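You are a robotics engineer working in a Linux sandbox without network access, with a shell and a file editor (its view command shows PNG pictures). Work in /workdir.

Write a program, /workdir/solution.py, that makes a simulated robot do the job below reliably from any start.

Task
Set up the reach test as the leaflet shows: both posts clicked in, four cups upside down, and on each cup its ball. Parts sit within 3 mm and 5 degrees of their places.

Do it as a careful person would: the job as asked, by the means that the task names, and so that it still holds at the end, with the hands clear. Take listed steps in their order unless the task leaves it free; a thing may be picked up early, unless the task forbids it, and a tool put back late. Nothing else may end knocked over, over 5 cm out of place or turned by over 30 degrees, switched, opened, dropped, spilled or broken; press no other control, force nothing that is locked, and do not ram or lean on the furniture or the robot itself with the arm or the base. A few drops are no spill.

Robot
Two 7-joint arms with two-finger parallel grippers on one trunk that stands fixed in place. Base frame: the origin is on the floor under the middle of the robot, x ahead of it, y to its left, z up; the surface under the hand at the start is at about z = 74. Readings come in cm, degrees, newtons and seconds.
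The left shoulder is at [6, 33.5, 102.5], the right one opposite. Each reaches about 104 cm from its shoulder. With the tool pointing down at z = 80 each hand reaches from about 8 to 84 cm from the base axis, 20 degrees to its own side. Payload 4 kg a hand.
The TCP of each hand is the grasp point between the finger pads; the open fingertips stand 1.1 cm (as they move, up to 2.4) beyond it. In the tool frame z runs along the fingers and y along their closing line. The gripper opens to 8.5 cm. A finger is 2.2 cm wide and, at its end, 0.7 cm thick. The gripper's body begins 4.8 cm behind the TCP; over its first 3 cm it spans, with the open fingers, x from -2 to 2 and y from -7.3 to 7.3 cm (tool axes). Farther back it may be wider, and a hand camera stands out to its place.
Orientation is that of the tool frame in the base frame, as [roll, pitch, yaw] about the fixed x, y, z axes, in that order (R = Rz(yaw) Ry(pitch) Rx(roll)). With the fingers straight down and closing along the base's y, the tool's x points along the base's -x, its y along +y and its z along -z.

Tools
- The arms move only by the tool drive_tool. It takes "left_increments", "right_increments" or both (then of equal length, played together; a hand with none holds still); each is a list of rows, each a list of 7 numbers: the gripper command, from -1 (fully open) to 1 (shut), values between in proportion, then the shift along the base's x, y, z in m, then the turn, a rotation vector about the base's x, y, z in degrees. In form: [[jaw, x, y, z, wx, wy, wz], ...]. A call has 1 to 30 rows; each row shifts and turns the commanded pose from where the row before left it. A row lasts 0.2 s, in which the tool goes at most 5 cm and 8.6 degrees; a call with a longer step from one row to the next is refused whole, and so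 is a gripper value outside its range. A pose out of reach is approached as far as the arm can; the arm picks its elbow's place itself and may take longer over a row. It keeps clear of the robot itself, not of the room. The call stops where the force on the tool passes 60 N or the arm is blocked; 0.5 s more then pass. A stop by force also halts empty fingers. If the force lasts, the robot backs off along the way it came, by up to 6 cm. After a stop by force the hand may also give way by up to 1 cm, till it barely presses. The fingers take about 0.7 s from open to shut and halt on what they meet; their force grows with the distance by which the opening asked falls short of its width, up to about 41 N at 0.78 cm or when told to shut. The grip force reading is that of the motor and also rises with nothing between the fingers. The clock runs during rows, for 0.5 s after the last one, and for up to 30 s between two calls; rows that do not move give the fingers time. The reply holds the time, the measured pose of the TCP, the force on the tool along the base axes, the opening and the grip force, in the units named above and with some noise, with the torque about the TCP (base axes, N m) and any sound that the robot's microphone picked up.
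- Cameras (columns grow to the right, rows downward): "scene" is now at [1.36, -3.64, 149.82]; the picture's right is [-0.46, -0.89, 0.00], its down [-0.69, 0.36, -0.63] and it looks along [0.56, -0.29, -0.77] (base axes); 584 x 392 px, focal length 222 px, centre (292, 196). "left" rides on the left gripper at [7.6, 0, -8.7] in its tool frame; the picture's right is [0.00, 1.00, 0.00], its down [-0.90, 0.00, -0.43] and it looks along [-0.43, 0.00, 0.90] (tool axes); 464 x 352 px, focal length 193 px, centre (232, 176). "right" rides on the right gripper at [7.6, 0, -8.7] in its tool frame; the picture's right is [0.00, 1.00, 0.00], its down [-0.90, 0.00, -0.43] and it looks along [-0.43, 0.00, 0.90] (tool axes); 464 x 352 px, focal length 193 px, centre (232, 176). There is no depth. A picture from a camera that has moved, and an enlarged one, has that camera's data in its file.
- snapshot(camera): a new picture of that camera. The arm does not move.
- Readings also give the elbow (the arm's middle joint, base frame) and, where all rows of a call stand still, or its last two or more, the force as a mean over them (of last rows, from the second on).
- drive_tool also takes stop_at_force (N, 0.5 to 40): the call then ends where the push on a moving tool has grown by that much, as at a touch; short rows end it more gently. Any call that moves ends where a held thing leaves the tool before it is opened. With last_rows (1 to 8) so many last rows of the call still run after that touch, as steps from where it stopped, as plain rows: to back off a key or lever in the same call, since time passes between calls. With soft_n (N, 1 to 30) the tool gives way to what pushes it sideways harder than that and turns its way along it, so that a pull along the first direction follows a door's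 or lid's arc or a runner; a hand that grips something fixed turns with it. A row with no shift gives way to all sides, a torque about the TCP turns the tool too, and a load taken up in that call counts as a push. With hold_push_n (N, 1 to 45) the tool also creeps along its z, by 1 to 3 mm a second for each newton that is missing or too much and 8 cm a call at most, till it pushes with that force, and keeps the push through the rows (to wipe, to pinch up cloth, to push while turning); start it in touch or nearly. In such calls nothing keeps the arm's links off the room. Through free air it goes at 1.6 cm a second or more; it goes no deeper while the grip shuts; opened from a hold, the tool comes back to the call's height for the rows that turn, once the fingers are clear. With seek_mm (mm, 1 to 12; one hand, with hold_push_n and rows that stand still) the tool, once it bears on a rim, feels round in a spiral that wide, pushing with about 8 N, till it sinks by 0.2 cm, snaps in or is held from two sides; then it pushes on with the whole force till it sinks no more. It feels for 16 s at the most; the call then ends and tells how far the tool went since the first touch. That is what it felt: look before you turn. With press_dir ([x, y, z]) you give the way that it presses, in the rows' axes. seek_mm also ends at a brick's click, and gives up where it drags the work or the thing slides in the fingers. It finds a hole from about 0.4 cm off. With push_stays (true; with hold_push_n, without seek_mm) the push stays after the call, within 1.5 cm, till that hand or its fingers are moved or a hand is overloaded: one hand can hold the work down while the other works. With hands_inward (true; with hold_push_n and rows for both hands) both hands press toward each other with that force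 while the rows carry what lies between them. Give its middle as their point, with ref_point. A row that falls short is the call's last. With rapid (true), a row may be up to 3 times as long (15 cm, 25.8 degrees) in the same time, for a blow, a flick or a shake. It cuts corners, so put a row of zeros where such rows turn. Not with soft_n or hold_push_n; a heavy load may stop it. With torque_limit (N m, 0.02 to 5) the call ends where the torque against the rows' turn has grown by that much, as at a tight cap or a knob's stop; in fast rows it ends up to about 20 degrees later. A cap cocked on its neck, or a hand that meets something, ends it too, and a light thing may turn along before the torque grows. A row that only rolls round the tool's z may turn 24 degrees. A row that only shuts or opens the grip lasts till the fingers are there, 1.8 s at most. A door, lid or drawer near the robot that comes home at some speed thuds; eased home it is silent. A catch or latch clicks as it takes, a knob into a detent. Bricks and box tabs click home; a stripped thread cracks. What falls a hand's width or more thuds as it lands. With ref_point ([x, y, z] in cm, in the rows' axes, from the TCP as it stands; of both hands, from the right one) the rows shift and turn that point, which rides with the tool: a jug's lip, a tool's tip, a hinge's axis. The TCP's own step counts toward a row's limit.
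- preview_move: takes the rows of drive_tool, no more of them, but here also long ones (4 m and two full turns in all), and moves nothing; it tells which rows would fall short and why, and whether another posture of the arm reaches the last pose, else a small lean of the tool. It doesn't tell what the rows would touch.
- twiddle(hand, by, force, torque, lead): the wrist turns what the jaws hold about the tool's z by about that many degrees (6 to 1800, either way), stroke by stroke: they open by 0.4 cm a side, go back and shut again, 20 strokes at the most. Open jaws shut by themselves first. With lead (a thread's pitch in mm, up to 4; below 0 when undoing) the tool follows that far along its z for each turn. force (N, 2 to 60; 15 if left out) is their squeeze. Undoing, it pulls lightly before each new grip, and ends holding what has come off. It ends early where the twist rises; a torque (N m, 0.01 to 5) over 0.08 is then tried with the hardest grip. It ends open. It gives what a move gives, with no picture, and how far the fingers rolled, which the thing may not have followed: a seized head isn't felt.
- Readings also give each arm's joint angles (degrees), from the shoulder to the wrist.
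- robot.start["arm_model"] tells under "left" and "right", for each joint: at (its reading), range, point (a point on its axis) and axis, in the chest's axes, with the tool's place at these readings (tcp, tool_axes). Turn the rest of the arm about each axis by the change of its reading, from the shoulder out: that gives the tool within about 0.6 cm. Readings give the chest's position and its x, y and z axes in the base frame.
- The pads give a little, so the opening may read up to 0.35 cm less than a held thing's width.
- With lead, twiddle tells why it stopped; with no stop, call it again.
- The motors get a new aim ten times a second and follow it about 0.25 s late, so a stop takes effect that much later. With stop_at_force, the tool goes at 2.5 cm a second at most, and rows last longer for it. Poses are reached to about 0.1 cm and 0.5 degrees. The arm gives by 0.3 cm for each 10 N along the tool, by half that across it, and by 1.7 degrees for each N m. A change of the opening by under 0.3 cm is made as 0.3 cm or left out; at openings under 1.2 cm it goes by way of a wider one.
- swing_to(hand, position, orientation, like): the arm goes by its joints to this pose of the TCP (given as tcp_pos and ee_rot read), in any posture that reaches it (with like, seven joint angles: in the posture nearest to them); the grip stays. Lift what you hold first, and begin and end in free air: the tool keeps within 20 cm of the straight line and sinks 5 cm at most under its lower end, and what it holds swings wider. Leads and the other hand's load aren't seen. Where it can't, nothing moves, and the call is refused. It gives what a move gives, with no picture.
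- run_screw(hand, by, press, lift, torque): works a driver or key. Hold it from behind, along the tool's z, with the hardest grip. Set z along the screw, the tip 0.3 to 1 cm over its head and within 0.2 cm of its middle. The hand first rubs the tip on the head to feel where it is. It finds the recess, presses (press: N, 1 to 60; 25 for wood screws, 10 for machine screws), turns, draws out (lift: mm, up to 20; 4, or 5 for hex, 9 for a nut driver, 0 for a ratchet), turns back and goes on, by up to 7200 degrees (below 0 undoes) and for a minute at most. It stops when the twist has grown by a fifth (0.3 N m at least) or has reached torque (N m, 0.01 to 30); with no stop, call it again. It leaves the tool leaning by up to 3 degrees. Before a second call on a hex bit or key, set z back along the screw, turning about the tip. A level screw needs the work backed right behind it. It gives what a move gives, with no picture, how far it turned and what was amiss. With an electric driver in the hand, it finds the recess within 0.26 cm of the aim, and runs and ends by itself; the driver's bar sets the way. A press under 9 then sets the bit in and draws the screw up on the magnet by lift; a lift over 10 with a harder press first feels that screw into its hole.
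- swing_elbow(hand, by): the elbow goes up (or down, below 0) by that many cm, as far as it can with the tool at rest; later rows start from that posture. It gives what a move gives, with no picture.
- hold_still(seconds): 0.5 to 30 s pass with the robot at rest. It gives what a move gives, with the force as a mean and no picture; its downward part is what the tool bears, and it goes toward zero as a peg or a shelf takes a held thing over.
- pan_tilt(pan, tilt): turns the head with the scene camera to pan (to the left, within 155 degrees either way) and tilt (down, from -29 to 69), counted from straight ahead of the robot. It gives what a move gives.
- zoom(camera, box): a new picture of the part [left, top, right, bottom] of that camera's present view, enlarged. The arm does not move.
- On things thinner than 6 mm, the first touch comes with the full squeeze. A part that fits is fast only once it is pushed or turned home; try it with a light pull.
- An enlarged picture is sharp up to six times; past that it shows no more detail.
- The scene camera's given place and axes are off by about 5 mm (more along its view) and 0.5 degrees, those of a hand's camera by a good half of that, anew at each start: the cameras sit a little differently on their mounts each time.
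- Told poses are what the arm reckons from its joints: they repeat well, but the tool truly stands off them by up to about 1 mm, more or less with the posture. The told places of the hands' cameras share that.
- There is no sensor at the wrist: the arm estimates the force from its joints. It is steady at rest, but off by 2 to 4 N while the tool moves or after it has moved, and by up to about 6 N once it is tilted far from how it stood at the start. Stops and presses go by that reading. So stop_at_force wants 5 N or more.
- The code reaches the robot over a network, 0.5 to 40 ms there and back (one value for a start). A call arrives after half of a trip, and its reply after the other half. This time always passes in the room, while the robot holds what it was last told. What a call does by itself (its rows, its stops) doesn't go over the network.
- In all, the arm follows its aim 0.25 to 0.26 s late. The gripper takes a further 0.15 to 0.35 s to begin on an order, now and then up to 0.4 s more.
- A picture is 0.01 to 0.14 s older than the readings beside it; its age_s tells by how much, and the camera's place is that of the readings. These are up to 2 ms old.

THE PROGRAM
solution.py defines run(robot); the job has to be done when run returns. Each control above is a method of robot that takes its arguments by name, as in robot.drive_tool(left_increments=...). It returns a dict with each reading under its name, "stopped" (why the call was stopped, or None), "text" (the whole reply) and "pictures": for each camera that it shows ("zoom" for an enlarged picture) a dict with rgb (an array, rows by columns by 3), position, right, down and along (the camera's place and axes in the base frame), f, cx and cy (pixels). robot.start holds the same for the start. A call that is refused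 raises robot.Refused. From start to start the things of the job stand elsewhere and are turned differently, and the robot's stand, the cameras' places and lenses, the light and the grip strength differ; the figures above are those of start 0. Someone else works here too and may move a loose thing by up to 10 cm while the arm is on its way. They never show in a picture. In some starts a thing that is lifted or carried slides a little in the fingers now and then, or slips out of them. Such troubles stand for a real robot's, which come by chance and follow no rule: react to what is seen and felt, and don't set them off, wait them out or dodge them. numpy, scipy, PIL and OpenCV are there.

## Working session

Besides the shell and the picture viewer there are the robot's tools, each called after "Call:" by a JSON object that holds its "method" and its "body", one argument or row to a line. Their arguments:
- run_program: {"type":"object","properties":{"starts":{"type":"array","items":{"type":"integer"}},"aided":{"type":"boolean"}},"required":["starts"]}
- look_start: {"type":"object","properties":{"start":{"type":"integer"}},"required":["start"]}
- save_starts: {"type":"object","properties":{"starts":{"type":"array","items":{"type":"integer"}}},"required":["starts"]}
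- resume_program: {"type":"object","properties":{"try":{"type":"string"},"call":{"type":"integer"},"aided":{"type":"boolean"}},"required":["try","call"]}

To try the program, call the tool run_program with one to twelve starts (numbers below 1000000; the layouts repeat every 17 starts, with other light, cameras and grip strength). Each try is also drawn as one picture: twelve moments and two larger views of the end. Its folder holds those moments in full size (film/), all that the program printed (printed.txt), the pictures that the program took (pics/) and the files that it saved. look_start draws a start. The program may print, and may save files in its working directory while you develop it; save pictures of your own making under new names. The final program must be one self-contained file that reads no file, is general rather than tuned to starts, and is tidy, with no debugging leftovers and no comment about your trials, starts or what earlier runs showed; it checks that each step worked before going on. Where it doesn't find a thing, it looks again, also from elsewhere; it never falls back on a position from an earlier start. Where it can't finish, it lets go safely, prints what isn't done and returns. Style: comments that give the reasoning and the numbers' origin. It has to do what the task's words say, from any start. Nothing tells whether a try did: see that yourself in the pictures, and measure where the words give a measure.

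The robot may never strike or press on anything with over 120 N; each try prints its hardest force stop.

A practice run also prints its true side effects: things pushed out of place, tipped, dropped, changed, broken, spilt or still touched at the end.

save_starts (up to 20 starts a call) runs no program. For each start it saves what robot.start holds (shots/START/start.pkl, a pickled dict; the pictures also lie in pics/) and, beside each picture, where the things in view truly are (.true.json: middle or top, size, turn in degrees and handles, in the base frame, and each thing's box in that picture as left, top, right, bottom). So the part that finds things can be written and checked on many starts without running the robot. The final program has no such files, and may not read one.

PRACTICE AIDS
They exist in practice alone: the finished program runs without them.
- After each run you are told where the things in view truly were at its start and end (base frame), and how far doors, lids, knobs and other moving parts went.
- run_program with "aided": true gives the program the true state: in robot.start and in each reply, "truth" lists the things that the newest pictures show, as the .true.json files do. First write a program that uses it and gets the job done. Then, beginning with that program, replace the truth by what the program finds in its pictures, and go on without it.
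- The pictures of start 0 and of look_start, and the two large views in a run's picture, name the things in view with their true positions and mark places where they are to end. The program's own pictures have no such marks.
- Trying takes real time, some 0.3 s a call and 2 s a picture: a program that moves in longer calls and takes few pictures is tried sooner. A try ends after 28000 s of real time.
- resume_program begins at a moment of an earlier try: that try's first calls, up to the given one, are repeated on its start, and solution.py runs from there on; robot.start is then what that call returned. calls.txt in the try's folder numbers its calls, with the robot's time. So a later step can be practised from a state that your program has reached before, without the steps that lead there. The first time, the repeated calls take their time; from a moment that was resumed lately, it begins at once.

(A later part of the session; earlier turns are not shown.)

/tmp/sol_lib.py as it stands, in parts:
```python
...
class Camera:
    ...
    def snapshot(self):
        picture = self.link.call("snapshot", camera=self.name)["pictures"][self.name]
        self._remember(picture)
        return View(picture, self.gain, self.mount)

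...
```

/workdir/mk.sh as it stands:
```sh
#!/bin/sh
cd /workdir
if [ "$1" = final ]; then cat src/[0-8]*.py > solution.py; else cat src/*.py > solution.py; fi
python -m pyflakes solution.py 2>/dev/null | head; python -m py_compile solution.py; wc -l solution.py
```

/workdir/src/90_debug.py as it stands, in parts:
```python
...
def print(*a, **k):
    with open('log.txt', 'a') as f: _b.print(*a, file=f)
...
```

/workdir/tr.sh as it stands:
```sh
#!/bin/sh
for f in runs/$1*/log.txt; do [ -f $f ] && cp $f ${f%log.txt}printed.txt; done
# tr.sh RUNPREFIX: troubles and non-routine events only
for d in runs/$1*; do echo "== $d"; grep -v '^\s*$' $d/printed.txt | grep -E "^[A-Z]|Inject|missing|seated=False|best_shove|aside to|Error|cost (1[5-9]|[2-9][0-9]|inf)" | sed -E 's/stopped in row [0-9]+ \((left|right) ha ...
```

```bash
cd /workdir && ./tr.sh 058 8; ls runs | tail -12
```

```text
== runs/058_start240
Short post: the right arm's swing was stopped: stopped (right hand): the held thing left the tool
[86 153s] Inject drop short post [ 68.89 -10.29 95.2 ]
Short post: injected.
[93 161s] choose short post at [48.91 8.82 76.61] tilt 67 seated=True cost 15.2 left [48.85 8.82 77.15] roll -177 lean -7 sw 15 (0.1)
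Short post: it doesn't settle on its seat.
[166 250s] carry aside to [ 32. -18. 78.32] tilt 0 [ 32.6 -17.41 84.6 ] roll -142 lean 54 (0.2)
[283 456s] Inject drop purple cup [58.83 4.99 89.24]
Purple cup: injected.
== runs/058_start241
[7 7s] survey missing ['white ball'] (4.6)
[31 53s] survey missing ['white ball'] (4.3)
[31 53s] choose tall post at [ 78.9 -21.2 76.59] tilt 77 seated=False cost 10.8 right [ 78.66 -21.29 77.07] roll 20 lean 28 sw 30 (1.3)
[44 91s] Inject drop tall post [ 38.17 -13.8 95.13]
Tall post: injected.
[51 106s] survey missing ['white ball'] (1.3)
[85 163s] survey missing ['white ball'] (1.0)
[110 199s] survey missing ['white ball'] (1.1)
== runs/058_start242
[31 58s] choose tall post at [ 65.83 -17.48 76.76] tilt 77 seated=False cost 31.9 right [ 65.8 -17.15 78.17] roll -86 lean 13 sw 0 (1.4)
[41 83s] Inject drop tall post [ 36.29 -14.13 84.19]
Tall post: injected.
The reach test is set up.
== runs/058_start243
[33 58s] choose tall post at [47.21 -5.66 76.7 ] tilt 77 seated=False cost 13.3 left [42.66 -7.36 76.53] roll 20 lean 43 sw 30 (1.1)
[44 87s] carry aside to [ 29.97 -16.32 76.72] tilt 77 [ 34.23 -13.94 82.58] roll -150 lean 42 (0.1)
[65 128s] Inject drop tall post [ 29.84 -16.26 88.4 ]
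Tall post: injected.
[76 153s] survey missing ['tall post'] (1.2)
[79 153s] choose tall post at [ 19.98 -24.56 76.71] tilt 77 seated=True cost inf (0.9)
[79 153s] best_shove cost 7.8 left [ 12.44 -25.84 78.24] roll -90 lean 15 push [ 6. -0. 0.] (1.9)
[89 176s] choose tall post at [ 21.66 -25.28 76.72] tilt 77 seated=False cost 38.3 right [ 22.45 -24.58 77.71] roll -139 lean 47 sw 0 (1.1)
== runs/058_start244
[33 62s] choose tall post at [72.22 5.79 76.67] tilt 77 seated=False cost 10.8 left [72.04 5.97 77.16] roll -45 lean 28 sw -15 (1.1)
[46 100s] carry aside to [35.35 -2. 76.68] tilt 77 [35.61 -2.06 83.14] roll 180 lean 28 (0.1)
[68 143s] Inject drop tall post [38.17 -8.87 88.03]
Tall post: injected.
[121 240s] Inject drop short post [58.98 -8.32 85.89]
Short post: injected.
[131 254s] survey missing ['short post'] (1.6)
[132 254s] choose short post at [ 55.58 -17.36 77.77] tilt 67 seated=True cost inf (2.1)
== runs/058_start245
[42 75s] Inject drop tall post [ 68.87 -23.97 88.11]
Tall post: injected.
[50 87s] choose tall post at [ 64.41 -23.1 76.51] tilt 81 seated=False cost 30.8 right [ 64.4 -23.63 77.86] roll 78 lean 21 sw 15 (1.3)
[64 120s] carry aside to [ 37.68 -13.97 76.68] tilt 77 [ 37.4 -13.61 84.07] roll -60 lean 17 (0.1)
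[124 210s] Inject drop short post [51.88 -0.12 84.2 ]
Short post: injected.
Black cup: the left arm's swing was stopped: stopped (left hand): the held thing left the tool
[216 365s] Inject drop black cup [47.57 -8.91 86.45]
== runs/058_start246
[104 182s] Inject drop yellow cup [ 64.32 -12.74 89.97]
Yellow cup: injected.
The reach test is set up.
== runs/058_start247
[28 52s] choose tall post at [ 65.15 -22.99 76.64] tilt 77 seated=False cost 30.3 right [ 65.4 -22.78 78.06] roll -140 lean 13 sw 0 (1.1)
[38 79s] carry aside to [ 37.68 -17.97 76.65] tilt 77 [ 37.88 -18.21 84.07] roll 120 lean 13 (0.1)
[57 118s] Inject drop tall post [ 49.46 -18.05 88.29]
Tall post: injected.
[211 361s] Inject drop purple cup [ 52.1 -13.3 97.55]
Purple cup: injected.
Purple cup: no room for the hand to put it there.
[232 402s] carry aside to [32. 0. 77.91] tilt 25 [32.63 0.49 84.86] roll -151 lean 40 (0.2)
055_start238
055_start239
056_start233
057_start239
058_start240
058_start241
058_start242
058_start243
058_start244
058_start245
058_start246
058_start247
```

```bash
cd /workdir && mv inject.txt inject.off2; cat resume.txt; ./mk.sh final; grep -n -i -E "inject|debug|truth|open\(|savez|imwrite|pickle" solution.py; md5sum solution.py; cp solution.py /tmp/solution_final_a.py
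```

```text
055_start239/state186.pkl
p=job.parts[1]; p.pose,p.placed=p.goal(job.plate),True; job.parts[2].pose=None; job.run()
1715 solution.py
384e7e549e1c9f4a31deddf61c5d9ccb  solution.py
```

Call:
{"method": "run_program", "body": {
  "starts": [300,301,302,303,304,305,306,307,308,309,310,311],
  "aided": false
}}

```text
start 300: the program ran to its end; ended at 524 s after 323 calls; force stops 0; side effects: none; picture: runs/059_start300/film.png
truly, at the start (base frame, cm): target cup middle [51.7, 5.6, 76.2], turned 83.0 degrees; target ball middle [71.3, -9.8, 76.0], turned -35.0 degrees; target cup middle [71.1, 12.7, 76.2], turned 76.0 degrees; target ball middle [52.4, -40.6, 76.0], turned -118.0 degrees; target cup middle [61.5, 6.0, 76.2], turned 93.0 degrees; target ball middle [43.5, -19.5, 76.0], turned -1.0 degrees; target cup middle [43.5, 13.4, 76.2], turned 110.0 degrees; target ball middle [35.9, -11.5, 76.0], turned 33.0 degrees; short post middle [40.5, -2.2, 76.6], turned 41.0 degrees; tall post middle [72.4, -40.2, 75.9], turned 65.0 degrees; gripper finger middle [49.1, 28.9, 75.8], turned -90.0 degrees; gripper finger middle [53.9, 28.9, 75.8], turned -90.0 degrees; finger stand middle [51.5, 29.5, 74.7], turned -90.0 degrees; joint pin middle [49.0, 38.5, 74.8], turned -90.0 degrees; ball holder middle [59.0, -30.5, 74.5], turned -90.0 degrees; joint pin middle [49.0, 43.5, 74.8], turned -90.0 degrees
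truly, at the end (base frame, cm): target cup middle [52.8, -3.3, 77.4], turned 63.0 degrees; target ball middle [52.9, -3.1, 81.6], turned -46.0 degrees; target cup middle [59.4, -8.5, 81.8], turned 41.0 degrees; target ball middle [59.4, -8.4, 86.0], turned -79.0 degrees; target cup middle [52.8, -13.8, 77.4], turned 86.0 degrees; target ball middle [52.8, -13.5, 81.6], turned 34.0 degrees; target cup middle [59.3, -18.8, 85.2], turned 80.0 degrees; target ball middle [59.3, -18.8, 89.4], turned -3.0 degrees; short post middle [59.4, -8.4, 77.8], turned 90.0 degrees; tall post middle [59.4, -18.8, 79.5], turned 90.0 degrees; gripper finger middle [53.9, 28.9, 75.8], turned -90.0 degrees; gripper finger middle [49.1, 28.9, 75.8], turned -90.0 degrees; joint pin middle [49.0, 38.5, 74.8], turned -90.0 degrees; finger stand middle [51.5, 29.5, 74.7], turned -90.0 degrees; ball holder middle [59.0, -30.5, 74.5], turned -90.0 degrees; joint pin middle [49.0, 43.5, 74.8], turned -90.0 degrees
The reach test is set up.

start 301: the program ran to its end; ended at 641 s after 403 calls; force stops 0; side effects: none; picture: runs/059_start301/film.png
truly, at the start (base frame, cm): target cup middle [49.1, -8.5, 76.2], turned 124.0 degrees; target ball middle [52.4, -25.7, 76.0], turned 23.0 degrees; target cup middle [66.4, 7.9, 76.2], turned 89.0 degrees; target ball middle [45.6, -33.4, 76.0], turned 144.0 degrees; target cup middle [70.5, 0.9, 76.2], turned 81.0 degrees; target ball middle [79.2, -4.9, 76.0], turned -76.0 degrees; target cup middle [49.3, 8.7, 76.2], turned 70.0 degrees; target ball middle [46.8, -17.7, 76.0], turned -63.0 degrees; short post middle [76.5, -25.9, 76.6], turned -71.0 degrees; tall post middle [81.0, 3.2, 75.9], turned -175.0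 degrees; gripper finger middle [59.1, 24.0, 75.8], turned -90.0 degrees; ball holder middle [69.0, -35.5, 74.5], turned -90.0 degrees; gripper finger middle [63.9, 24.0, 75.8], turned -90.0 degrees; finger stand middle [61.5, 24.5, 74.7], turned -90.0 degrees; joint pin middle [58.9, 33.5, 74.8], turned -90.0 degrees; joint pin middle [58.9, 38.5, 74.8], turned -90.0 degrees
truly, at the end (base frame, cm): target cup middle [62.8, -8.1, 77.4], turned 157.0 degrees; target ball middle [62.8, -8.3, 81.6], turned 68.0 degrees; target cup middle [69.3, -13.3, 81.8], turned 57.0 degrees; target ball middle [69.4, -13.4, 86.0], turned -86.0 degrees; target cup middle [62.9, -18.6, 77.4], turned 69.0 degrees; target ball middle [62.8, -18.7, 81.6], turned -95.0 degrees; target cup middle [69.4, -23.7, 85.2], turned -14.0 degrees; target ball middle [69.5, -23.8, 89.4], turned -62.0 degrees; short post middle [69.4, -13.4, 77.8], turned 90.0 degrees; tall post middle [69.4, -23.8, 79.5], turned 180.0 degrees; gripper finger middle [59.1, 24.0, 75.8], turned -90.0 degrees; joint pin middle [58.9, 33.5, 74.8], turned -90.0 degrees; joint pin middle [58.9, 38.5, 74.8], turned -90.0 degrees; small servo middle [58.0, 43.5, 75.2], turned -90.0 degrees; gripper finger middle [63.9, 24.0, 75.8], turned -90.0 degrees; finger stand middle [61.5, 24.5, 74.7], turned -90.0 degrees
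Short post: it is no longer where it was.
The yellow ball isn't seen in its place.
The reach test is set up.

start 302: the program ran to its end; ended at 376 s after 203 calls; force stops 0; side effects: wt post far on the floor; picture: runs/059_start302/film.png
truly, at the start (base frame, cm): target cup middle [48.0, -5.1, 76.2], turned 60.0 degrees; target ball middle [58.0, -29.9, 76.0], turned 163.0 degrees; target cup middle [75.5, 8.7, 76.2], turned 111.0 degrees; target ball middle [47.1, -23.1, 76.0], turned -60.0 degrees; target cup middle [62.9, 3.7, 76.2], turned 95.0 degrees; target ball middle [77.8, -22.5, 76.0], turned -154.0 degrees; target cup middle [63.2, 11.9, 76.2], turned 103.0 degrees; target ball middle [49.0, -13.0, 76.0], turned -138.0 degrees; short post middle [74.0, -3.8, 76.6], turned -121.0 degrees; tall post middle [71.2, -22.1, 75.9], turned -76.0 degrees; gripper finger middle [54.1, 24.0, 75.8], turned -90.0 degrees; gripper finger middle [58.9, 24.0, 75.8], turned -90.0 degrees; finger stand middle [56.5, 24.5, 74.7], turned -90.0 degrees; joint pin middle [53.9, 33.5, 74.8], turned -90.0 degrees; joint pin middle [53.9, 38.5, 74.8], turned -90.0 degrees; small servo middle [53.0, 43.5, 75.2], turned -90.0 degrees
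truly, at the end (base frame, cm): target cup middle [48.0, -5.1, 76.2], turned 60.0 degrees; target ball middle [58.0, -29.9, 76.0], turned 163.0 degrees; target cup middle [75.5, 8.7, 76.2], turned 111.0 degrees; target ball middle [47.1, -23.1, 76.0], turned -60.0 degrees; target cup middle [62.9, 3.7, 76.2], turned 95.0 degrees; target ball middle [77.8, -22.5, 76.0], turned -154.0 degrees; target cup middle [63.2, 11.9, 76.2], turned 103.0 degrees; target ball middle [49.0, -13.0, 76.0], turned -138.0 degrees; short post middle [74.0, -3.8, 76.6], turned -121.0 degrees; small servo middle [53.0, 43.5, 75.2], turned -90.0 degrees; joint pin middle [53.9, 38.5, 74.8], turned -90.0 degrees; joint pin middle [53.9, 33.5, 74.8], turned -90.0 degrees; gripper finger middle [54.1, 24.0, 75.8], turned -90.0 degrees; gripper finger middle [58.9, 24.0, 75.8], turned -90.0 degrees; finger stand middle [56.5, 24.5, 74.7], turned -90.0 degrees; upper arm link middle [75.0, 47.9, 81.2], turned -90.0 degrees
Tall post: the left arm's swing was stopped: stopped (left hand): the held thing left the tool; the commanded pose is now the measured one.
Tall post: it is nowhere to be seen.
Tall post: it is nowhere to be seen.
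Not done: tall post, short post, yellow cup, black cup, red cup, purple cup, blue ball, pink ball, white ball, yellow ball

start 303: the program ran to its end; ended at 500 s after 324 calls; force stops 0; side effects: none; picture: runs/059_start303/film.png
truly, at the start (base frame, cm): target cup middle [47.3, 6.3, 76.2], turned 110.0 degrees; target ball middle [60.1, -39.5, 76.0], turned 120.0 degrees; target cup middle [60.7, 15.2, 76.2], turned 92.0 degrees; target ball middle [35.3, -25.7, 76.0], turned 111.0 degrees; target cup middle [63.4, 4.8, 76.2], turned 84.0 degrees; target ball middle [72.1, -43.3, 76.0], turned -92.0 degrees; target cup middle [38.1, 9.9, 76.2], turned 66.0 degrees; target ball middle [70.6, -14.8, 76.0], turned 47.0 degrees; short post middle [70.9, -5.2, 76.6], turned -175.0 degrees; tall post middle [44.5, -2.3, 75.9], turned 166.0 degrees; gripper finger middle [49.1, 28.9, 75.8], turned -90.0 degrees; gripper finger middle [53.9, 28.9, 75.8], turned -90.0 degrees; finger stand middle [51.5, 29.5, 74.7], turned -90.0 degrees; joint pin middle [49.0, 38.5, 74.8], turned -90.0 degrees; joint pin middle [49.0, 43.5, 74.8], turned -90.0 degrees; gripper palm middle [68.5, 27.6, 76.3], turned -90.0 degrees
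truly, at the end (base frame, cm): target cup middle [52.9, -3.2, 77.4], turned 54.0 degrees; target ball middle [52.8, -3.3, 81.6], turned 165.0 degrees; target cup middle [59.4, -8.4, 81.8], turned 99.0 degrees; target ball middle [59.4, -8.4, 86.0], turned 134.0 degrees; target cup middle [52.8, -13.7, 77.4], turned 72.0 degrees; target ball middle [52.9, -13.5, 81.6], turned -123.0 degrees; target cup middle [59.4, -18.9, 85.2], turned 11.0 degrees; target ball middle [59.4, -18.8, 89.4], turned 76.0 degrees; short post middle [59.4, -8.4, 77.8], turned -179.0 degrees; tall post middle [59.4, -18.8, 79.5], turned 90.0 degrees; gripper finger middle [53.9, 28.9, 75.8], turned -90.0 degrees; gripper finger middle [49.1, 28.9, 75.8], turned -90.0 degrees; joint pin middle [49.0, 38.5, 74.8], turned -90.0 degrees; finger stand middle [51.5, 29.5, 74.7], turned -90.0 degrees; ball holder middle [59.0, -30.5, 74.5], turned -90.0 degrees; joint pin middle [49.0, 43.5, 74.8], turned -90.0 degrees
The reach test is set up.

start 304: the program ran to its end; ended at 420 s after 281 calls; force stops 0; side effects: none; picture: runs/059_start304/film.png
truly, at the start (base frame, cm): target cup middle [57.6, -0.5, 76.2], turned 90.0 degrees; target ball middle [72.5, -26.8, 76.0], turned -150.0 degrees; target cup middle [66.9, 13.5, 76.2], turned 52.0 degrees; target ball middle [47.3, -24.8, 76.0], turned -111.0 degrees; target cup middle [71.0, 1.2, 76.2], turned 109.0 degrees; target ball middle [47.7, -45.7, 76.0], turned 46.0 degrees; target cup middle [53.1, 12.3, 76.2], turned 105.0 degrees; target ball middle [64.0, -46.4, 76.0], turned -32.0 degrees; short post middle [71.0, -17.7, 76.6], turned -8.0 degrees; tall post middle [49.3, -7.4, 75.9], turned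 90.0 degrees; gripper finger middle [54.1, 23.9, 75.8], turned -90.0 degrees; gripper finger middle [58.9, 23.9, 75.8], turned -90.0 degrees; finger stand middle [56.5, 24.5, 74.7], turned -90.0 degrees; ball holder middle [64.0, -35.5, 74.5], turned -90.0 degrees; joint pin middle [54.0, 33.5, 74.8], turned -90.0 degrees; joint pin middle [54.0, 38.5, 74.8], turned -90.0 degrees
truly, at the end (base frame, cm): target cup middle [57.7, -8.3, 77.4], turned 86.0 degrees; target ball middle [57.8, -8.2, 81.6], turned -100.0 degrees; target cup middle [64.3, -13.4, 81.8], turned 47.0 degrees; target ball middle [64.4, -13.3, 86.0], turned -71.0 degrees; target cup middle [57.9, -18.6, 77.4], turned 91.0 degrees; target ball middle [57.8, -18.6, 81.6], turned 62.0 degrees; target cup middle [64.4, -23.8, 85.2], turned 49.0 degrees; target ball middle [64.3, -23.8, 89.4], turned -20.0 degrees; short post middle [64.4, -13.4, 77.8], turned -1.0 degrees; tall post middle [64.4, -23.8, 79.5], turned 90.0 degrees; gripper finger middle [54.1, 23.9, 75.8], turned -90.0 degrees; joint pin middle [54.0, 33.5, 74.8], turned -90.0 degrees; joint pin middle [54.0, 38.5, 74.8], turned -90.0 degrees; gripper finger middle [58.9, 23.9, 75.8], turned -90.0 degrees; small servo middle [53.0, 43.5, 75.2], turned -90.0 degrees; finger stand middle [56.5, 24.5, 74.7], turned -90.0 degrees
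The reach test is set up.

start 305: the program ran to its end; ended at 467 s after 316 calls; force stops 0; side effects: none; picture: runs/059_start305/film.png
truly, at the start (base frame, cm): target cup middle [50.5, 7.2, 76.2], turned 85.0 degrees; target ball middle [38.5, -25.2, 76.0], turned -95.0 degrees; target cup middle [73.0, 14.1, 76.2], turned 84.0 degrees; target ball middle [57.1, -23.8, 76.0], turned -74.0 degrees; target cup middle [62.5, 9.2, 76.2], turned 120.0 degrees; target ball middle [68.1, -12.2, 76.0], turned -45.0 degrees; target cup middle [41.8, 8.3, 76.2], turned 62.0 degrees; target ball middle [42.5, -39.9, 76.0], turned 94.0 degrees; short post middle [70.9, -2.7, 76.6], turned -132.0 degrees; tall post middle [45.5, -3.1, 75.9], turned -114.0 degrees; gripper finger middle [49.1, 29.0, 75.8], turned -90.0 degrees; gripper finger middle [53.9, 29.0, 75.8], turned -90.0 degrees; finger stand middle [51.5, 29.5, 74.7], turned -90.0 degrees; ball holder middle [59.0, -30.5, 74.5], turned -90.0 degrees; joint pin middle [48.9, 38.5, 74.8], turned -90.0 degrees; gripper palm middle [68.5, 27.7, 76.3], turned -90.0 degrees
truly, at the end (base frame, cm): target cup middle [52.7, -3.2, 77.4], turned 107.0 degrees; target ball middle [52.8, -3.2, 81.6], turned -138.0 degrees; target cup middle [59.4, -8.4, 81.8], turned 62.0 degrees; target ball middle [59.4, -8.5, 86.0], turned -49.0 degrees; target cup middle [52.8, -13.7, 77.4], turned 84.0 degrees; target ball middle [52.9, -13.6, 81.6], turned -67.0 degrees; target cup middle [59.4, -18.7, 85.2], turned -2.0 degrees; target ball middle [59.5, -18.7, 89.4], turned 135.0 degrees; short post middle [59.4, -8.4, 77.8], turned 180.0 degrees; tall post middle [59.4, -18.8, 79.5],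 turned 179.0 degrees; gripper finger middle [53.9, 29.0, 75.8], turned -90.0 degrees; gripper finger middle [49.1, 29.0, 75.8], turned -90.0 degrees; joint pin middle [48.9, 38.5, 74.8], turned -90.0 degrees; finger stand middle [51.5, 29.5, 74.7], turned -90.0 degrees; ball holder middle [59.0, -30.5, 74.5], turned -90.0 degrees; joint pin middle [48.9, 43.5, 74.8], turned -90.0 degrees
The reach test is set up.

start 306: the program ran to its end; ended at 513 s after 324 calls; force stops 0; side effects: none; picture: runs/059_start306/film.png
truly, at the start (base frame, cm): target cup middle [47.7, 6.0, 76.2], turned 93.0 degrees; target ball middle [38.7, -18.4, 76.0], turned -66.0 degrees; target cup middle [68.5, 3.7, 76.2], turned 121.0 degrees; target ball middle [69.6, -24.4, 76.0], turned 69.0 degrees; target cup middle [60.4, 5.0, 76.2], turned 103.0 degrees; target ball middle [54.4, -23.8, 76.0], turned -176.0 degrees; target cup middle [36.0, 1.9, 76.2], turned 92.0 degrees; target ball middle [64.5, -40.6, 76.0], turned 0.0 degrees; short post middle [37.4, -7.3, 76.6], turned 106.0 degrees; tall post middle [67.0, -14.5, 75.9], turned 140.0 degrees; ball holder middle [59.0, -30.5, 74.5], turned -90.0 degrees; gripper finger middle [49.1, 28.9, 75.8], turned -90.0 degrees; gripper finger middle [53.9, 28.9, 75.8], turned -90.0 degrees; finger stand middle [51.5, 29.5, 74.7], turned -90.0 degrees; gripper palm middle [68.5, 27.6, 76.3], turned -90.0 degrees; joint pin middle [49.0, 38.5, 74.8], turned -90.0 degrees
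truly, at the end (base frame, cm): target cup middle [52.7, -3.2, 77.4], turned 92.0 degrees; target ball middle [52.8, -3.2, 81.6], turned -48.0 degrees; target cup middle [59.4, -8.4, 81.8], turned 113.0 degrees; target ball middle [59.6, -8.4, 86.0], turned 135.0 degrees; target cup middle [52.9, -13.7, 77.4], turned 84.0 degrees; target ball middle [52.8, -13.7, 81.6], turned -160.0 degrees; target cup middle [59.5, -18.8, 85.2], turned 45.0 degrees; target ball middle [59.4, -18.9, 89.4], turned 19.0 degrees; short post middle [59.4, -8.4, 77.8], turned 89.0 degrees; tall post middle [59.4, -18.8, 79.5], turned 90.0 degrees; gripper finger middle [53.9, 28.9, 75.8], turned -90.0 degrees; gripper finger middle [49.1, 28.9, 75.8], turned -90.0 degrees; joint pin middle [49.0, 38.5, 74.8], turned -90.0 degrees; finger stand middle [51.5, 29.5, 74.7], turned -90.0 degrees; ball holder middle [59.0, -30.5, 74.5], turned -90.0 degrees; joint pin middle [49.0, 43.5, 74.8], turned -90.0 degrees
The reach test is set up.

start 307: the program ran to its end; ended at 518 s after 320 calls; force stops 0; side effects: none; picture: runs/059_start307/film.png
truly, at the start (base frame, cm): target cup middle [53.4, -0.3, 76.2], turned 87.0 degrees; target ball middle [46.9, -28.8, 76.0], turned -156.0 degrees; target cup middle [74.3, 4.6, 76.2], turned 65.0 degrees; target ball middle [46.4, -10.0, 76.0], turned -173.0 degrees; target cup middle [61.1, 4.5, 76.2], turned 89.0 degrees; target ball middle [70.8, -44.3, 76.0], turned 80.0 degrees; target cup middle [63.3, 14.6, 76.2], turned 112.0 degrees; target ball middle [36.6, -31.3, 76.0], turned 83.0 degrees; short post middle [73.9, -4.1, 76.6], turned -145.0 degrees; tall post middle [69.7, -27.5, 75.9], turned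 -145.0 degrees; gripper finger middle [54.1, 23.9, 75.8], turned -90.0 degrees; gripper finger middle [58.9, 23.9, 75.8], turned -90.0 degrees; finger stand middle [56.5, 24.5, 74.7], turned -90.0 degrees; joint pin middle [54.0, 33.5, 74.8], turned -90.0 degrees; joint pin middle [54.0, 38.5, 74.8], turned -90.0 degrees; ball holder middle [64.0, -35.5, 74.5], turned -90.0 degrees
truly, at the end (base frame, cm): target cup middle [57.7, -8.2, 77.4], turned 95.0 degrees; target ball middle [57.9, -8.2, 81.6], turned -140.0 degrees; target cup middle [64.4, -13.3, 81.8], turned 57.0 degrees; target ball middle [64.5, -13.3, 86.0], turned -170.0 degrees; target cup middle [57.9, -18.6, 77.4], turned 72.0 degrees; target ball middle [57.8, -18.6, 81.6], turned 88.0 degrees; target cup middle [64.4, -23.8, 85.2], turned 103.0 degrees; target ball middle [64.3, -23.9, 89.4], turned 97.0 degrees; short post middle [64.4, -13.4, 77.8], turned -91.0 degrees; tall post middle [64.4, -23.8, 79.5], turned 91.0 degrees; gripper finger middle [54.1, 23.9, 75.8], turned -90.0 degrees; joint pin middle [54.0, 33.5, 74.8], turned -90.0 degrees; joint pin middle [54.0, 38.5, 74.8], turned -90.0 degrees; gripper finger middle [58.9, 23.9, 75.8], turned -90.0 degrees; small servo middle [53.0, 43.5, 75.2], turned -90.0 degrees; finger stand middle [56.5, 24.5, 74.7], turned -90.0 degrees
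The reach test is set up.

start 308: the program ran to its end; ended at 471 s after 302 calls; force stops 0; side effects: none; picture: runs/059_start308/film.png
truly, at the start (base frame, cm): target cup middle [36.9, -0.8, 76.2], turned 86.0 degrees; target ball middle [70.0, -32.4, 76.0], turned 178.0 degrees; target cup middle [64.3, 15.1, 76.2], turned 108.0 degrees; target ball middle [50.1, -41.0, 76.0], turned 65.0 degrees; target cup middle [59.5, 4.7, 76.2], turned 94.0 degrees; target ball middle [61.5, -45.4, 76.0], turned -167.0 degrees; target cup middle [52.3, 10.8, 76.2], turned 88.0 degrees; target ball middle [43.1, -37.2, 76.0], turned -76.0 degrees; short post middle [69.3, -0.8, 76.6], turned -74.0 degrees; tall post middle [40.4, -11.7, 75.9], turned -29.0 degrees; gripper finger middle [53.9, 28.9, 75.8], turned -90.0 degrees; gripper finger middle [49.1, 28.9, 75.8], turned -90.0 degrees; finger stand middle [51.5, 29.5, 74.7], turned -90.0 degrees; joint pin middle [49.0, 38.5, 74.8], turned -90.0 degrees; joint pin middle [49.0, 43.5, 74.8], turned -90.0 degrees; gripper palm middle [68.5, 27.6, 76.3], turned -90.0 degrees
truly, at the end (base frame, cm): target cup middle [52.7, -3.3, 77.4], turned 115.0 degrees; target ball middle [52.9, -3.3, 81.6], turned 179.0 degrees; target cup middle [59.4, -8.5, 81.8], turned 101.0 degrees; target ball middle [59.4, -8.4, 86.0], turned 109.0 degrees; target cup middle [52.8, -13.7, 77.4], turned 83.0 degrees; target ball middle [52.8, -13.5, 81.6], turned -165.0 degrees; target cup middle [59.4, -18.7, 85.2], turned 55.0 degrees; target ball middle [59.4, -18.8, 89.4], turned -50.0 degrees; short post middle [59.4, -8.4, 77.8], turned -89.0 degrees; tall post middle [59.4, -18.8, 79.5],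 turned 90.0 degrees; gripper finger middle [53.9, 28.9, 75.8], turned -90.0 degrees; gripper finger middle [49.1, 28.9, 75.8], turned -90.0 degrees; joint pin middle [49.0, 38.5, 74.8], turned -90.0 degrees; finger stand middle [51.5, 29.5, 74.7], turned -90.0 degrees; ball holder middle [50.6, -26.2, 74.5], turned -93.0 degrees; joint pin middle [49.0, 43.5, 74.8], turned -90.0 degrees
Red cup: the left arm's swing was stopped: stopped (left hand): the held thing left the tool; the commanded pose is now the measured one.
The reach test is set up.

start 309: the program ran to its end; ended at 477 s after 311 calls; force stops 0; side effects: none; picture: runs/059_start309/film.png
truly, at the start (base frame, cm): target cup middle [52.9, -0.5, 76.2], turned 106.0 degrees; target ball middle [81.7, -14.1, 76.0], turned -72.0 degrees; target cup middle [74.4, 9.4, 76.2], turned 116.0 degrees; target ball middle [42.5, -43.7, 76.0], turned 178.0 degrees; target cup middle [67.0, 4.8, 76.2], turned 92.0 degrees; target ball middle [70.9, -3.4, 76.0], turned 157.0 degrees; target cup middle [51.6, 8.4, 76.2], turned 106.0 degrees; target ball middle [71.4, -45.6, 76.0], turned 179.0 degrees; short post middle [51.8, -12.7, 76.6], turned 20.0 degrees; tall post middle [75.8, -22.3, 75.9], turned -159.0 degrees; gripper finger middle [54.1, 23.9, 75.8], turned -90.0 degrees; gripper finger middle [58.9, 23.9, 75.8], turned -90.0 degrees; finger stand middle [56.5, 24.5, 74.7], turned -90.0 degrees; joint pin middle [54.0, 33.5, 74.8], turned -90.0 degrees; ball holder middle [64.0, -35.5, 74.5], turned -90.0 degrees; gripper palm middle [73.5, 22.6, 76.3], turned -90.0 degrees
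truly, at the end (base frame, cm): target cup middle [57.8, -8.1, 77.4], turned 99.0 degrees; target ball middle [57.8, -8.1, 81.6], turned -132.0 degrees; target cup middle [64.3, -13.4, 81.8], turned 76.0 degrees; target ball middle [64.3, -13.3, 86.0], turned 126.0 degrees; target cup middle [57.9, -18.6, 77.4], turned 72.0 degrees; target ball middle [57.8, -18.6, 81.6], turned 142.0 degrees; target cup middle [64.4, -23.7, 85.2], turned 96.0 degrees; target ball middle [64.4, -23.8, 89.4], turned 137.0 degrees; short post middle [64.4, -13.4, 77.8], turned 1.0 degrees; tall post middle [64.4, -23.8, 79.5], turned 90.0 degrees; gripper finger middle [54.1, 23.9, 75.8], turned -90.0 degrees; joint pin middle [54.0, 33.5, 74.8], turned -90.0 degrees; joint pin middle [54.0, 38.5, 74.8], turned -90.0 degrees; gripper finger middle [58.9, 23.9, 75.8], turned -90.0 degrees; small servo middle [53.0, 43.5, 75.2], turned -90.0 degrees; finger stand middle [56.5, 24.5, 74.7], turned -90.0 degrees
The reach test is set up.

start 310: the program ran to its end; ended at 528 s after 341 calls; force stops 0; side effects: none; picture: runs/059_start310/film.png
truly, at the start (base frame, cm): target cup middle [38.7, -1.3, 76.2], turned 63.0 degrees; target ball middle [65.2, -2.4, 76.0], turned 110.0 degrees; target cup middle [68.5, 10.0, 76.2], turned 86.0 degrees; target ball middle [72.9, -39.0, 76.0], turned 103.0 degrees; target cup middle [59.4, 11.2, 76.2], turned 98.0 degrees; target ball middle [37.0, -33.6, 76.0], turned 53.0 degrees; target cup middle [50.1, 9.9, 76.2], turned 92.0 degrees; target ball middle [45.6, -24.0, 76.0], turned -161.0 degrees; short post middle [47.8, -1.5, 76.6], turned 169.0 degrees; tall post middle [65.8, -14.2, 75.9], turned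 95.0 degrees; gripper finger middle [49.1, 29.0, 75.8], turned -90.0 degrees; gripper finger middle [53.9, 29.0, 75.8], turned -90.0 degrees; ball holder middle [59.0, -30.5, 74.5], turned -90.0 degrees; finger stand middle [51.5, 29.5, 74.7], turned -90.0 degrees; joint pin middle [48.9, 38.5, 74.8], turned -90.0 degrees; joint pin middle [48.9, 43.5, 74.8], turned -90.0 degrees
truly, at the end (base frame, cm): target cup middle [52.7, -3.2, 77.4], turned 93.0 degrees; target ball middle [52.8, -3.1, 81.6], turned 124.0 degrees; target cup middle [59.4, -8.5, 81.8], turned 84.0 degrees; target ball middle [59.4, -8.5, 86.0], turned 94.0 degrees; target cup middle [52.8, -13.6, 77.4], turned 72.0 degrees; target ball middle [52.8, -13.5, 81.6], turned 19.0 degrees; target cup middle [59.4, -18.9, 85.2], turned 33.0 degrees; target ball middle [59.4, -18.9, 89.4], turned -123.0 degrees; short post middle [59.4, -8.4, 77.8], turned -180.0 degrees; tall post middle [59.4, -18.8, 79.5], turned 90.0 degrees; gripper finger middle [53.9, 29.0, 75.8], turned -90.0 degrees; gripper finger middle [49.1, 29.0, 75.8], turned -90.0 degrees; joint pin middle [48.9, 38.5, 74.8], turned -90.0 degrees; finger stand middle [51.5, 29.5, 74.7], turned -90.0 degrees; ball holder middle [59.0, -30.5, 74.5], turned -90.0 degrees; joint pin middle [48.9, 43.5, 74.8], turned -90.0 degrees
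Pink ball: its seat isn't as it should be.
The reach test is set up.

start 311: the program ran to its end; ended at 511 s after 321 calls; force stops 0; side effects: none; picture: runs/059_start311/film.png
truly, at the start (base frame, cm): target cup middle [52.0, 6.1, 76.2], turned 83.0 degrees; target ball middle [70.4, -16.1, 76.0], turned 55.0 degrees; target cup middle [63.7, 15.7, 76.2], turned 58.0 degrees; target ball middle [45.2, -15.4, 76.0], turned -105.0 degrees; target cup middle [63.3, 7.8, 76.2], turned 92.0 degrees; target ball middle [71.7, -38.8, 76.0], turned 48.0 degrees; target cup middle [42.3, 6.4, 76.2], turned 78.0 degrees; target ball middle [68.9, -22.8, 76.0], turned 10.0 degrees; short post middle [67.5, -2.1, 76.6], turned -107.0 degrees; tall post middle [44.2, -6.7, 75.9], turned -160.0 degrees; gripper finger middle [53.9, 29.0, 75.8], turned -90.0 degrees; gripper finger middle [49.1, 29.0, 75.8], turned -90.0 degrees; finger stand middle [51.5, 29.5, 74.7], turned -90.0 degrees; joint pin middle [48.9, 38.5, 74.8], turned -90.0 degrees; gripper palm middle [68.5, 27.7, 76.3], turned -90.0 degrees; joint pin middle [48.9, 43.5, 74.8], turned -90.0 degrees
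truly, at the end (base frame, cm): target cup middle [52.7, -3.3, 77.4], turned 89.0 degrees; target ball middle [52.9, -3.2, 81.6], turned 84.0 degrees; target cup middle [59.4, -8.5, 81.8], turned 49.0 degrees; target ball middle [59.4, -8.3, 86.0], turned -88.0 degrees; target cup middle [52.9, -13.7, 77.4], turned 68.0 degrees; target ball middle [52.9, -13.7, 81.6], turned 35.0 degrees; target cup middle [59.4, -18.8, 85.2], turned 20.0 degrees; target ball middle [59.3, -18.7, 89.4], turned 72.0 degrees; short post middle [59.4, -8.4, 77.8], turned -90.0 degrees; tall post middle [59.4, -18.8, 79.5], turned 90.0 degrees; gripper finger middle [53.9, 29.0, 75.8], turned -90.0 degrees; gripper finger middle [49.1, 29.0, 75.8], turned -90.0 degrees; joint pin middle [48.9, 38.5, 74.8], turned -90.0 degrees; finger stand middle [51.5, 29.5, 74.7], turned -90.0 degrees; ball holder middle [59.0, -30.5, 74.5], turned -90.0 degrees; joint pin middle [48.9, 43.5, 74.8], turned -90.0 degrees
The reach test is set up.
```

View /workdir/runs/059_start302/film.png

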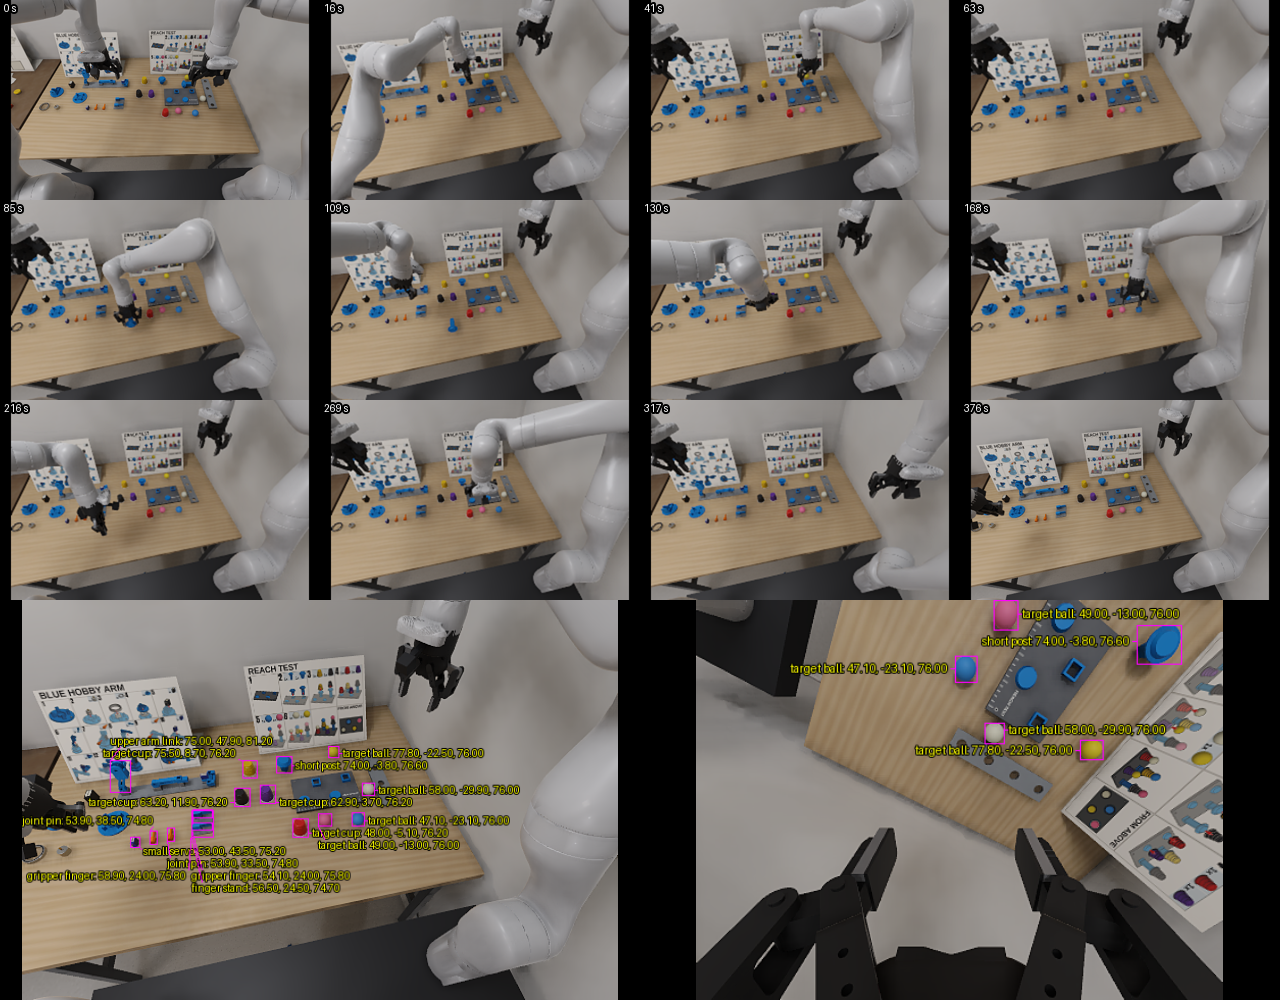

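```bash
cd /workdir && ls runs/059_start302 runs/059_start302/film; sed -n 30,75p runs/059_start302/calls.txt | cut -c1-330
```

```text
runs/059_start302:
calls.txt
film
film.png
pics
printed.txt
solution.py

runs/059_start302/film:
00_0s.png
01_16s.png
02_41s.png
03_63s.png
04_85s.png
05_109s.png
06_130s.png
07_168s.png
08_216s.png
09_269s.png
10_317s.png
11_376s.png
30 68.6 s swing_to
31 74.3 s swing_to
32 74.3 s zoom
33 75.0 s drive_tool
34 78.0 s drive_tool
35 78.0 s zoom
36 79.7 s drive_tool
37 80.9 s drive_tool
38 83.2 s swing_to
39 84.3 s swing_to
40 84.3 s zoom
41 84.3 s zoom
42 85.0 s drive_tool
43 87.9 s drive_tool
44 89.0 s drive_tool
45 90.2 s drive_tool
46 95.2 s swing_to
47 100.2 s swing_to
48 100.2 s zoom
49 102.2 s drive_tool
50 105.6 s swing_to
51 109.1 s swing_to
52 112.5 s swing_to
53 116.1 s swing_to
54 116.1 s zoom
55 116.9 s drive_tool
56 119.8 s drive_tool
57 119.8 s zoom
58 121.4 s drive_tool
59 122.5 s drive_tool
60 124.3 s swing_to
61 125.7 s drive_tool
62 126.8 s drive_tool
63 129.7 s drive_tool
64 135.3 s swing_to
65 140.8 s swing_to
66 140.8 s zoom
67 141.8 s zoom
68 141.9 s zoom
69 141.9 s zoom
70 142.0 s zoom
71 142.0 s zoom
72 142.0 s zoom
73 142.1 s zoom
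74 144.1 s zoom
75 145.5 s zoom
```

```bash
cd /workdir && ls runs/059_start302/pics | grep png | sed -n 1,60p | tr '\n' ' '; cat src/90_debug.py
```

```text
000_left.png 000_right.png 000_scene.png 002_scene.png 006_scene.png 007_zoom.png 010_zoom.png 012_zoom.png 015_zoom.png 017_zoom.png 022_zoom.png 025_zoom.png 027_zoom.png 030_zoom.png 033_zoom.png 034_scene.png 035_zoom.png 042_zoom.png 045_zoom.png 051_zoom.png 052_zoom.png 062_zoom.png 071_zoom.png 074_zoom.png 086_zoom.png 087_zoom.png 088_zoom.png 089_zoom.png 090_zoom.png 091_zoom.png 092_zoom.png 093_zoom.png 094_zoom.png 095_zoom.png 096_zoom.png 097_zoom.png 098_zoom.png 100_zoom.png 102_right.png 103_zoom.png 105_right.png 106_zoom.png 108_zoom.png 110_right.png 116_right.png 119_right.png 120_zoom.png 121_zoom.png 135_left.png 136_zoom.png 137_zoom.png 139_left.png 140_zoom.png 141_zoom.png 142_zoom.png 144_left.png 145_zoom.png 146_zoom.png 153_left.png 154_zoom.png 

# ======== dev only
import time as _t, traceback as _tb, pickle as _pk
np.set_printoptions(precision=2, suppress=True, linewidth=200)
import builtins as _b
def print(*a, **k):
    with open('log.txt', 'a') as f: _b.print(*a, file=f)
_N = [0]; _J = [None]; _calls = [0]
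def _log(*a): print(f"[{_calls[0]} {_J[0].link.readings['time_s']:.0f}s]" if _J[0] else '', *a, flush=True)
_call = Link.call
def _lcall(self, control, **a):
    _calls[0] += 1
    r = _call(self, control, **a)
    extra = [l for l in r.get('text', '').split('\n') if any(k in l.lower() for k in ('heard', 'touch'))]
    if (r.get("stopped") or extra) and not QUIET or 'hold_push_n' in a or a.get('stop_at_force', 0) == 6:
        side = a.get('hand') or ('left' if 'left_increments' in a else 'right')
        _log('   ', control, side, 'z', r[side + '_tcp_pos'][2], 'F', r[side + '_force'], 'stopped:', str(r.get('stopped'))[:110], [e[:70] for e in extra])
    return r
Link.call = _lcall
SAVE = True; QUIET = False
_vi = View.__init__
def _vinit(self, picture, gain=1.0, mount=np.eye(4)):
    _vi(self, picture, gain, mount); self.gain = gain; self.name = picture
View.__init__ = _vinit
_base = [0]
_fit = fit
def fit(views, solids, colour, in_camera, spread, reach, start=0.0):
    import sys
    x, s, v = _fit(views, solids, colour, in_camera, spread, reach, start)
    f = sys._getframe(1); names = []
    while f: names.append(f.f_code.co_name); f = f.f_back
    who = next((n for n in names if n in ('centre_ball', 'measure_held', 'seat_offset', 'calibrate', 'follow', 'pick', 'check_placed', 'find_part', 'sighting', 'find_plate', 'search')), '?')
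    if who not in ('find_part', 'find_plate', 'search'):
        _N[0] += 1
        _log(f'  fit#{_N[0]} {who} {'+'.join(colour)} x={x} sup={s:.2f} vis={v:.2f}')
        ims = []
        for view in views:
            im = np.uint8(np.clip(view.rgb * 255, 0, 255)); im[view.hidden > 0] //= np.array([1, 2, 1], np.uint8)
            pl = in_camera(x, view); p, n = view.outline(solids, pl); uv = view.pixels(apply(pl, p))
            off, seen = view.edges(colour, uv, n, 5, view.f / pl[2, 3]) if colour == ('blue',) else view.rim(uv, n, 3)
            for (u, w), o in zip(uv, off): cv2.circle(im, (int(u * 16), int(w * 16)), 16, (0, 255, 0) if abs(o) < max(1.2, .09 * view.f / pl[2, 3]) else (255, 0, 0), -1, cv2.LINE_AA, 4)
            ims.append(im)
        if len(views) == 1 and SAVE:
            _pk.dump(dict(pic={**view.name, 'rgb': cv2.imencode('.png', view.name['rgb'], [cv2.IMWRITE_PNG_COMPRESSION, 3])[1]}, gain=view.gain, pose=view.pose, hidden=np.packbits(view.hidden > 0), place=pl, first=in_camera(0 * x, view), colour=colour, solids=solids, who=who), open(f'f{_N[0]:03d}.pkl', 'wb'))
        if len(ims) == 2: ims = [np.hstack([ims[0], cv2.resize(ims[1], (524, 352))])]
        if len(ims) == 8: ims = [np.vstack([np.hstack(ims[:4]), np.hstack(ims[4:])])]
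        cv2.imwrite(f'f{_N[0]:03d}_{who}.jpg', ims[0][..., ::-1])
    return x, s, v
def _wrap(cls, name, show):
    old = getattr(cls, name)
    def new(self, *a, **k):
        t = _t.process_time(); r = old(self, *a, **k); m = show(self, a, r)
        if m: _log(name, m, f'({_t.process_time() - t:.1f})')
        return r
    setattr(cls, name, new)
def _tl(T): return f'{T[:3, 3]} roll {np.degrees(np.arctan2(-T[0, 1], T[1, 1])):.0f} lean {lean_of(T):.0f}'
_wrap(Job, 'choose', lambda s, a, r: f'{a[0].name} at {a[0].pose[:3, 3]} tilt {angle(a[0].pose[:3, 2], UP):.0f} seated={r.goals.seated} cost {r.cost:.1f} ' + (f'{r.hand.side} {_tl(r.tool)} sw {r.swivel}' if r.hand else ''))
_wrap(Planner, 'best_shove', lambda s, a, r: f'cost {r[0].cost:.1f} ' + (f'{r[0].hand.side} {_tl(r[0].tool)} push {r[1]}' if r[0].hand else ''))
_wrap(Job, 'carry', lambda s, a, r: '' if a[1].seated else f'aside to {r[:3, 3]} tilt {angle(r[:3, 2], UP):.0f} {_tl(a[0].tool)}')
_wrap(Planner, 'way', lambda s, a, r: f'{a[0].side} {_tl(a[1])} sw {a[2]} legs {len(r)}')
_wrap(Hand, 'grip', lambda s, a, r: f'{a[0]:.2f} -> {s.opening} F {s.read("grip_force")}' if s.asked < s.opening - .05 or a[0] < 4.5 else '')
_wrap(Job, 'calibrate', lambda s, a, r: f'plate {s.plate[:3, 3]}')
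def _keep(s, a, r):
    _pk.dump(dict(plate=s.plate, level=s.level, mounts=[c.mount for c in (s.head, s.hands[0].camera, s.hands[1].camera)], parts=[(p.pose, p.placed) for p in s.parts], start=_S[0], asked=[h.asked for h in s.hands]), open(f'state{_calls[0]}.pkl', 'wb'))
    m = [p.name for p in s.parts if p.pose is None]
    return 'missing ' + str(m) if m else ''
_wrap(Job, 'survey', _keep)
def _leaf(s, a, r):
    room = s.planner.room; pts = GRID[room.leaflets & (GRID[..., 1] < 12)]
    if len(pts):
        v = s.head.zoom(np.c_[pts, np.full(len(pts), s.level)], 0); cv2.imwrite('leaflet.png', np.uint8(np.clip(v.name['rgb'] * v.gain, 0, 255))[..., ::-1])
_wrap(Job, 'calibrate', _leaf)
_S = [None]
import os as _os
_inj = open('/workdir/inject.txt').read().split() if _os.path.exists('/workdir/inject.txt') else None
_rng = [None]; _dropped = []
_swing = Hand.swing
def _iswing(self, target, joints):
    _swing(self, target, joints)
    if _inj and self.part is not None:
        _rng[0] = _rng[0] or np.random.default_rng(int(abs(_S[0]['left_tcp_pos'][0] * 100 + _S[0]['right_tcp_pos'][1] * 1e4)) + int(_inj[2]))
        if self.part.shape.kind in _inj[3:] and self.part not in _dropped and len(_dropped) < int(_inj[1]) and _rng[0].random() < float(_inj[0]):
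            _dropped.append(self.part); asked = self.asked
            _log('Inject drop', self.part.name, self.tool[:3, 3]); self.grip(7.5); self.drive(3); self.grip(asked)
            raise Trouble('injected')
Hand.swing = _iswing
_lg = Job.let_go
def _letgo(self):
    import sys
    e = sys.exc_info()[1]
    if not isinstance(e, Trouble): print('Error', ''.join(_tb.format_exc().splitlines(True)[-7:]))
    _lg(self)
Job.let_go = _letgo
def run(robot):
    import os, types
    try:
        if set(robot.start.get('pictures', {})) >= {'left', 'right'}:
            _S[0] = robot.start
            _J[0] = job = Job(robot)
            job.run()
        else:
            f, _, code = open('/workdir/resume.txt').read().partition('\n'); d = _pk.load(open('/workdir/runs/' + f, 'rb')); _S[0] = d['start']
            _base[0] = _calls[0] = int(f.split('state')[1][:-4])
            _J[0] = job = Job(types.SimpleNamespace(start=d['start']))
            job.link.robot = robot; job.link.readings.update(robot.start)
            job.plate, job.level, job.calibrated = d['plate'], d['level'], True
            for c, m in zip((job.head, job.hands[0].camera, job.hands[1].camera), d['mounts']): c.mount = m
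            for p, (a, b) in zip(job.parts, d['parts']): p.pose, p.placed = a, b
            for h, a in zip(job.hands, d['asked']): h.asked = a
            job.planner.room = Room([job.screen(job.head.snapshot())], job.level, job.plate)
            exec(code.strip() or 'job.run()', {**globals(), 'job': job})
    except Exception: print(''.join(_tb.format_exc().splitlines(True)[-7:]))
    _log('placed', sum(p.placed for p in job.parts))
```

```bash
cd /workdir && cat > solution.py <<'EOF'
def run(robot):
    s = robot.start
    print(s['text'][:900])
    for k in range(5):
        r = robot.snapshot(camera='scene')
        print(r.get('time_s'), [(t['name'], t.get('middle')) for t in r.get('truth', []) if 'post' in str(t.get('name'))] if isinstance(r.get('truth'), list) else str(r.get('truth'))[:300])
        robot.hold_still(seconds=0.5)
EOF
python - <<'EOF'
import cv2, numpy as np
ims=[cv2.resize(cv2.imread(f'/workdir/runs/059_start302/pics/{n}.png'),(584,420)) for n in ('062_zoom','071_zoom','074_zoom','086_zoom')]
cv2.imwrite('/workdir/v/a.png',np.vstack([np.hstack(ims[:2]),np.hstack(ims[2:])]))
EOF
cat runs/059_start302/pics/074_zoom.json | head -c 600
```

```text
{"position": [44.05, 5.86, 87.81], "right": [0.0003, -1.0, -0.0049], "down": [-0.9879, -0.0011, 0.1551], "along": [-0.1551, 0.0047, -0.9879], "f": 329.7, "cx": 233.6, "cy": 191.3, "age_s": 0.027}
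```

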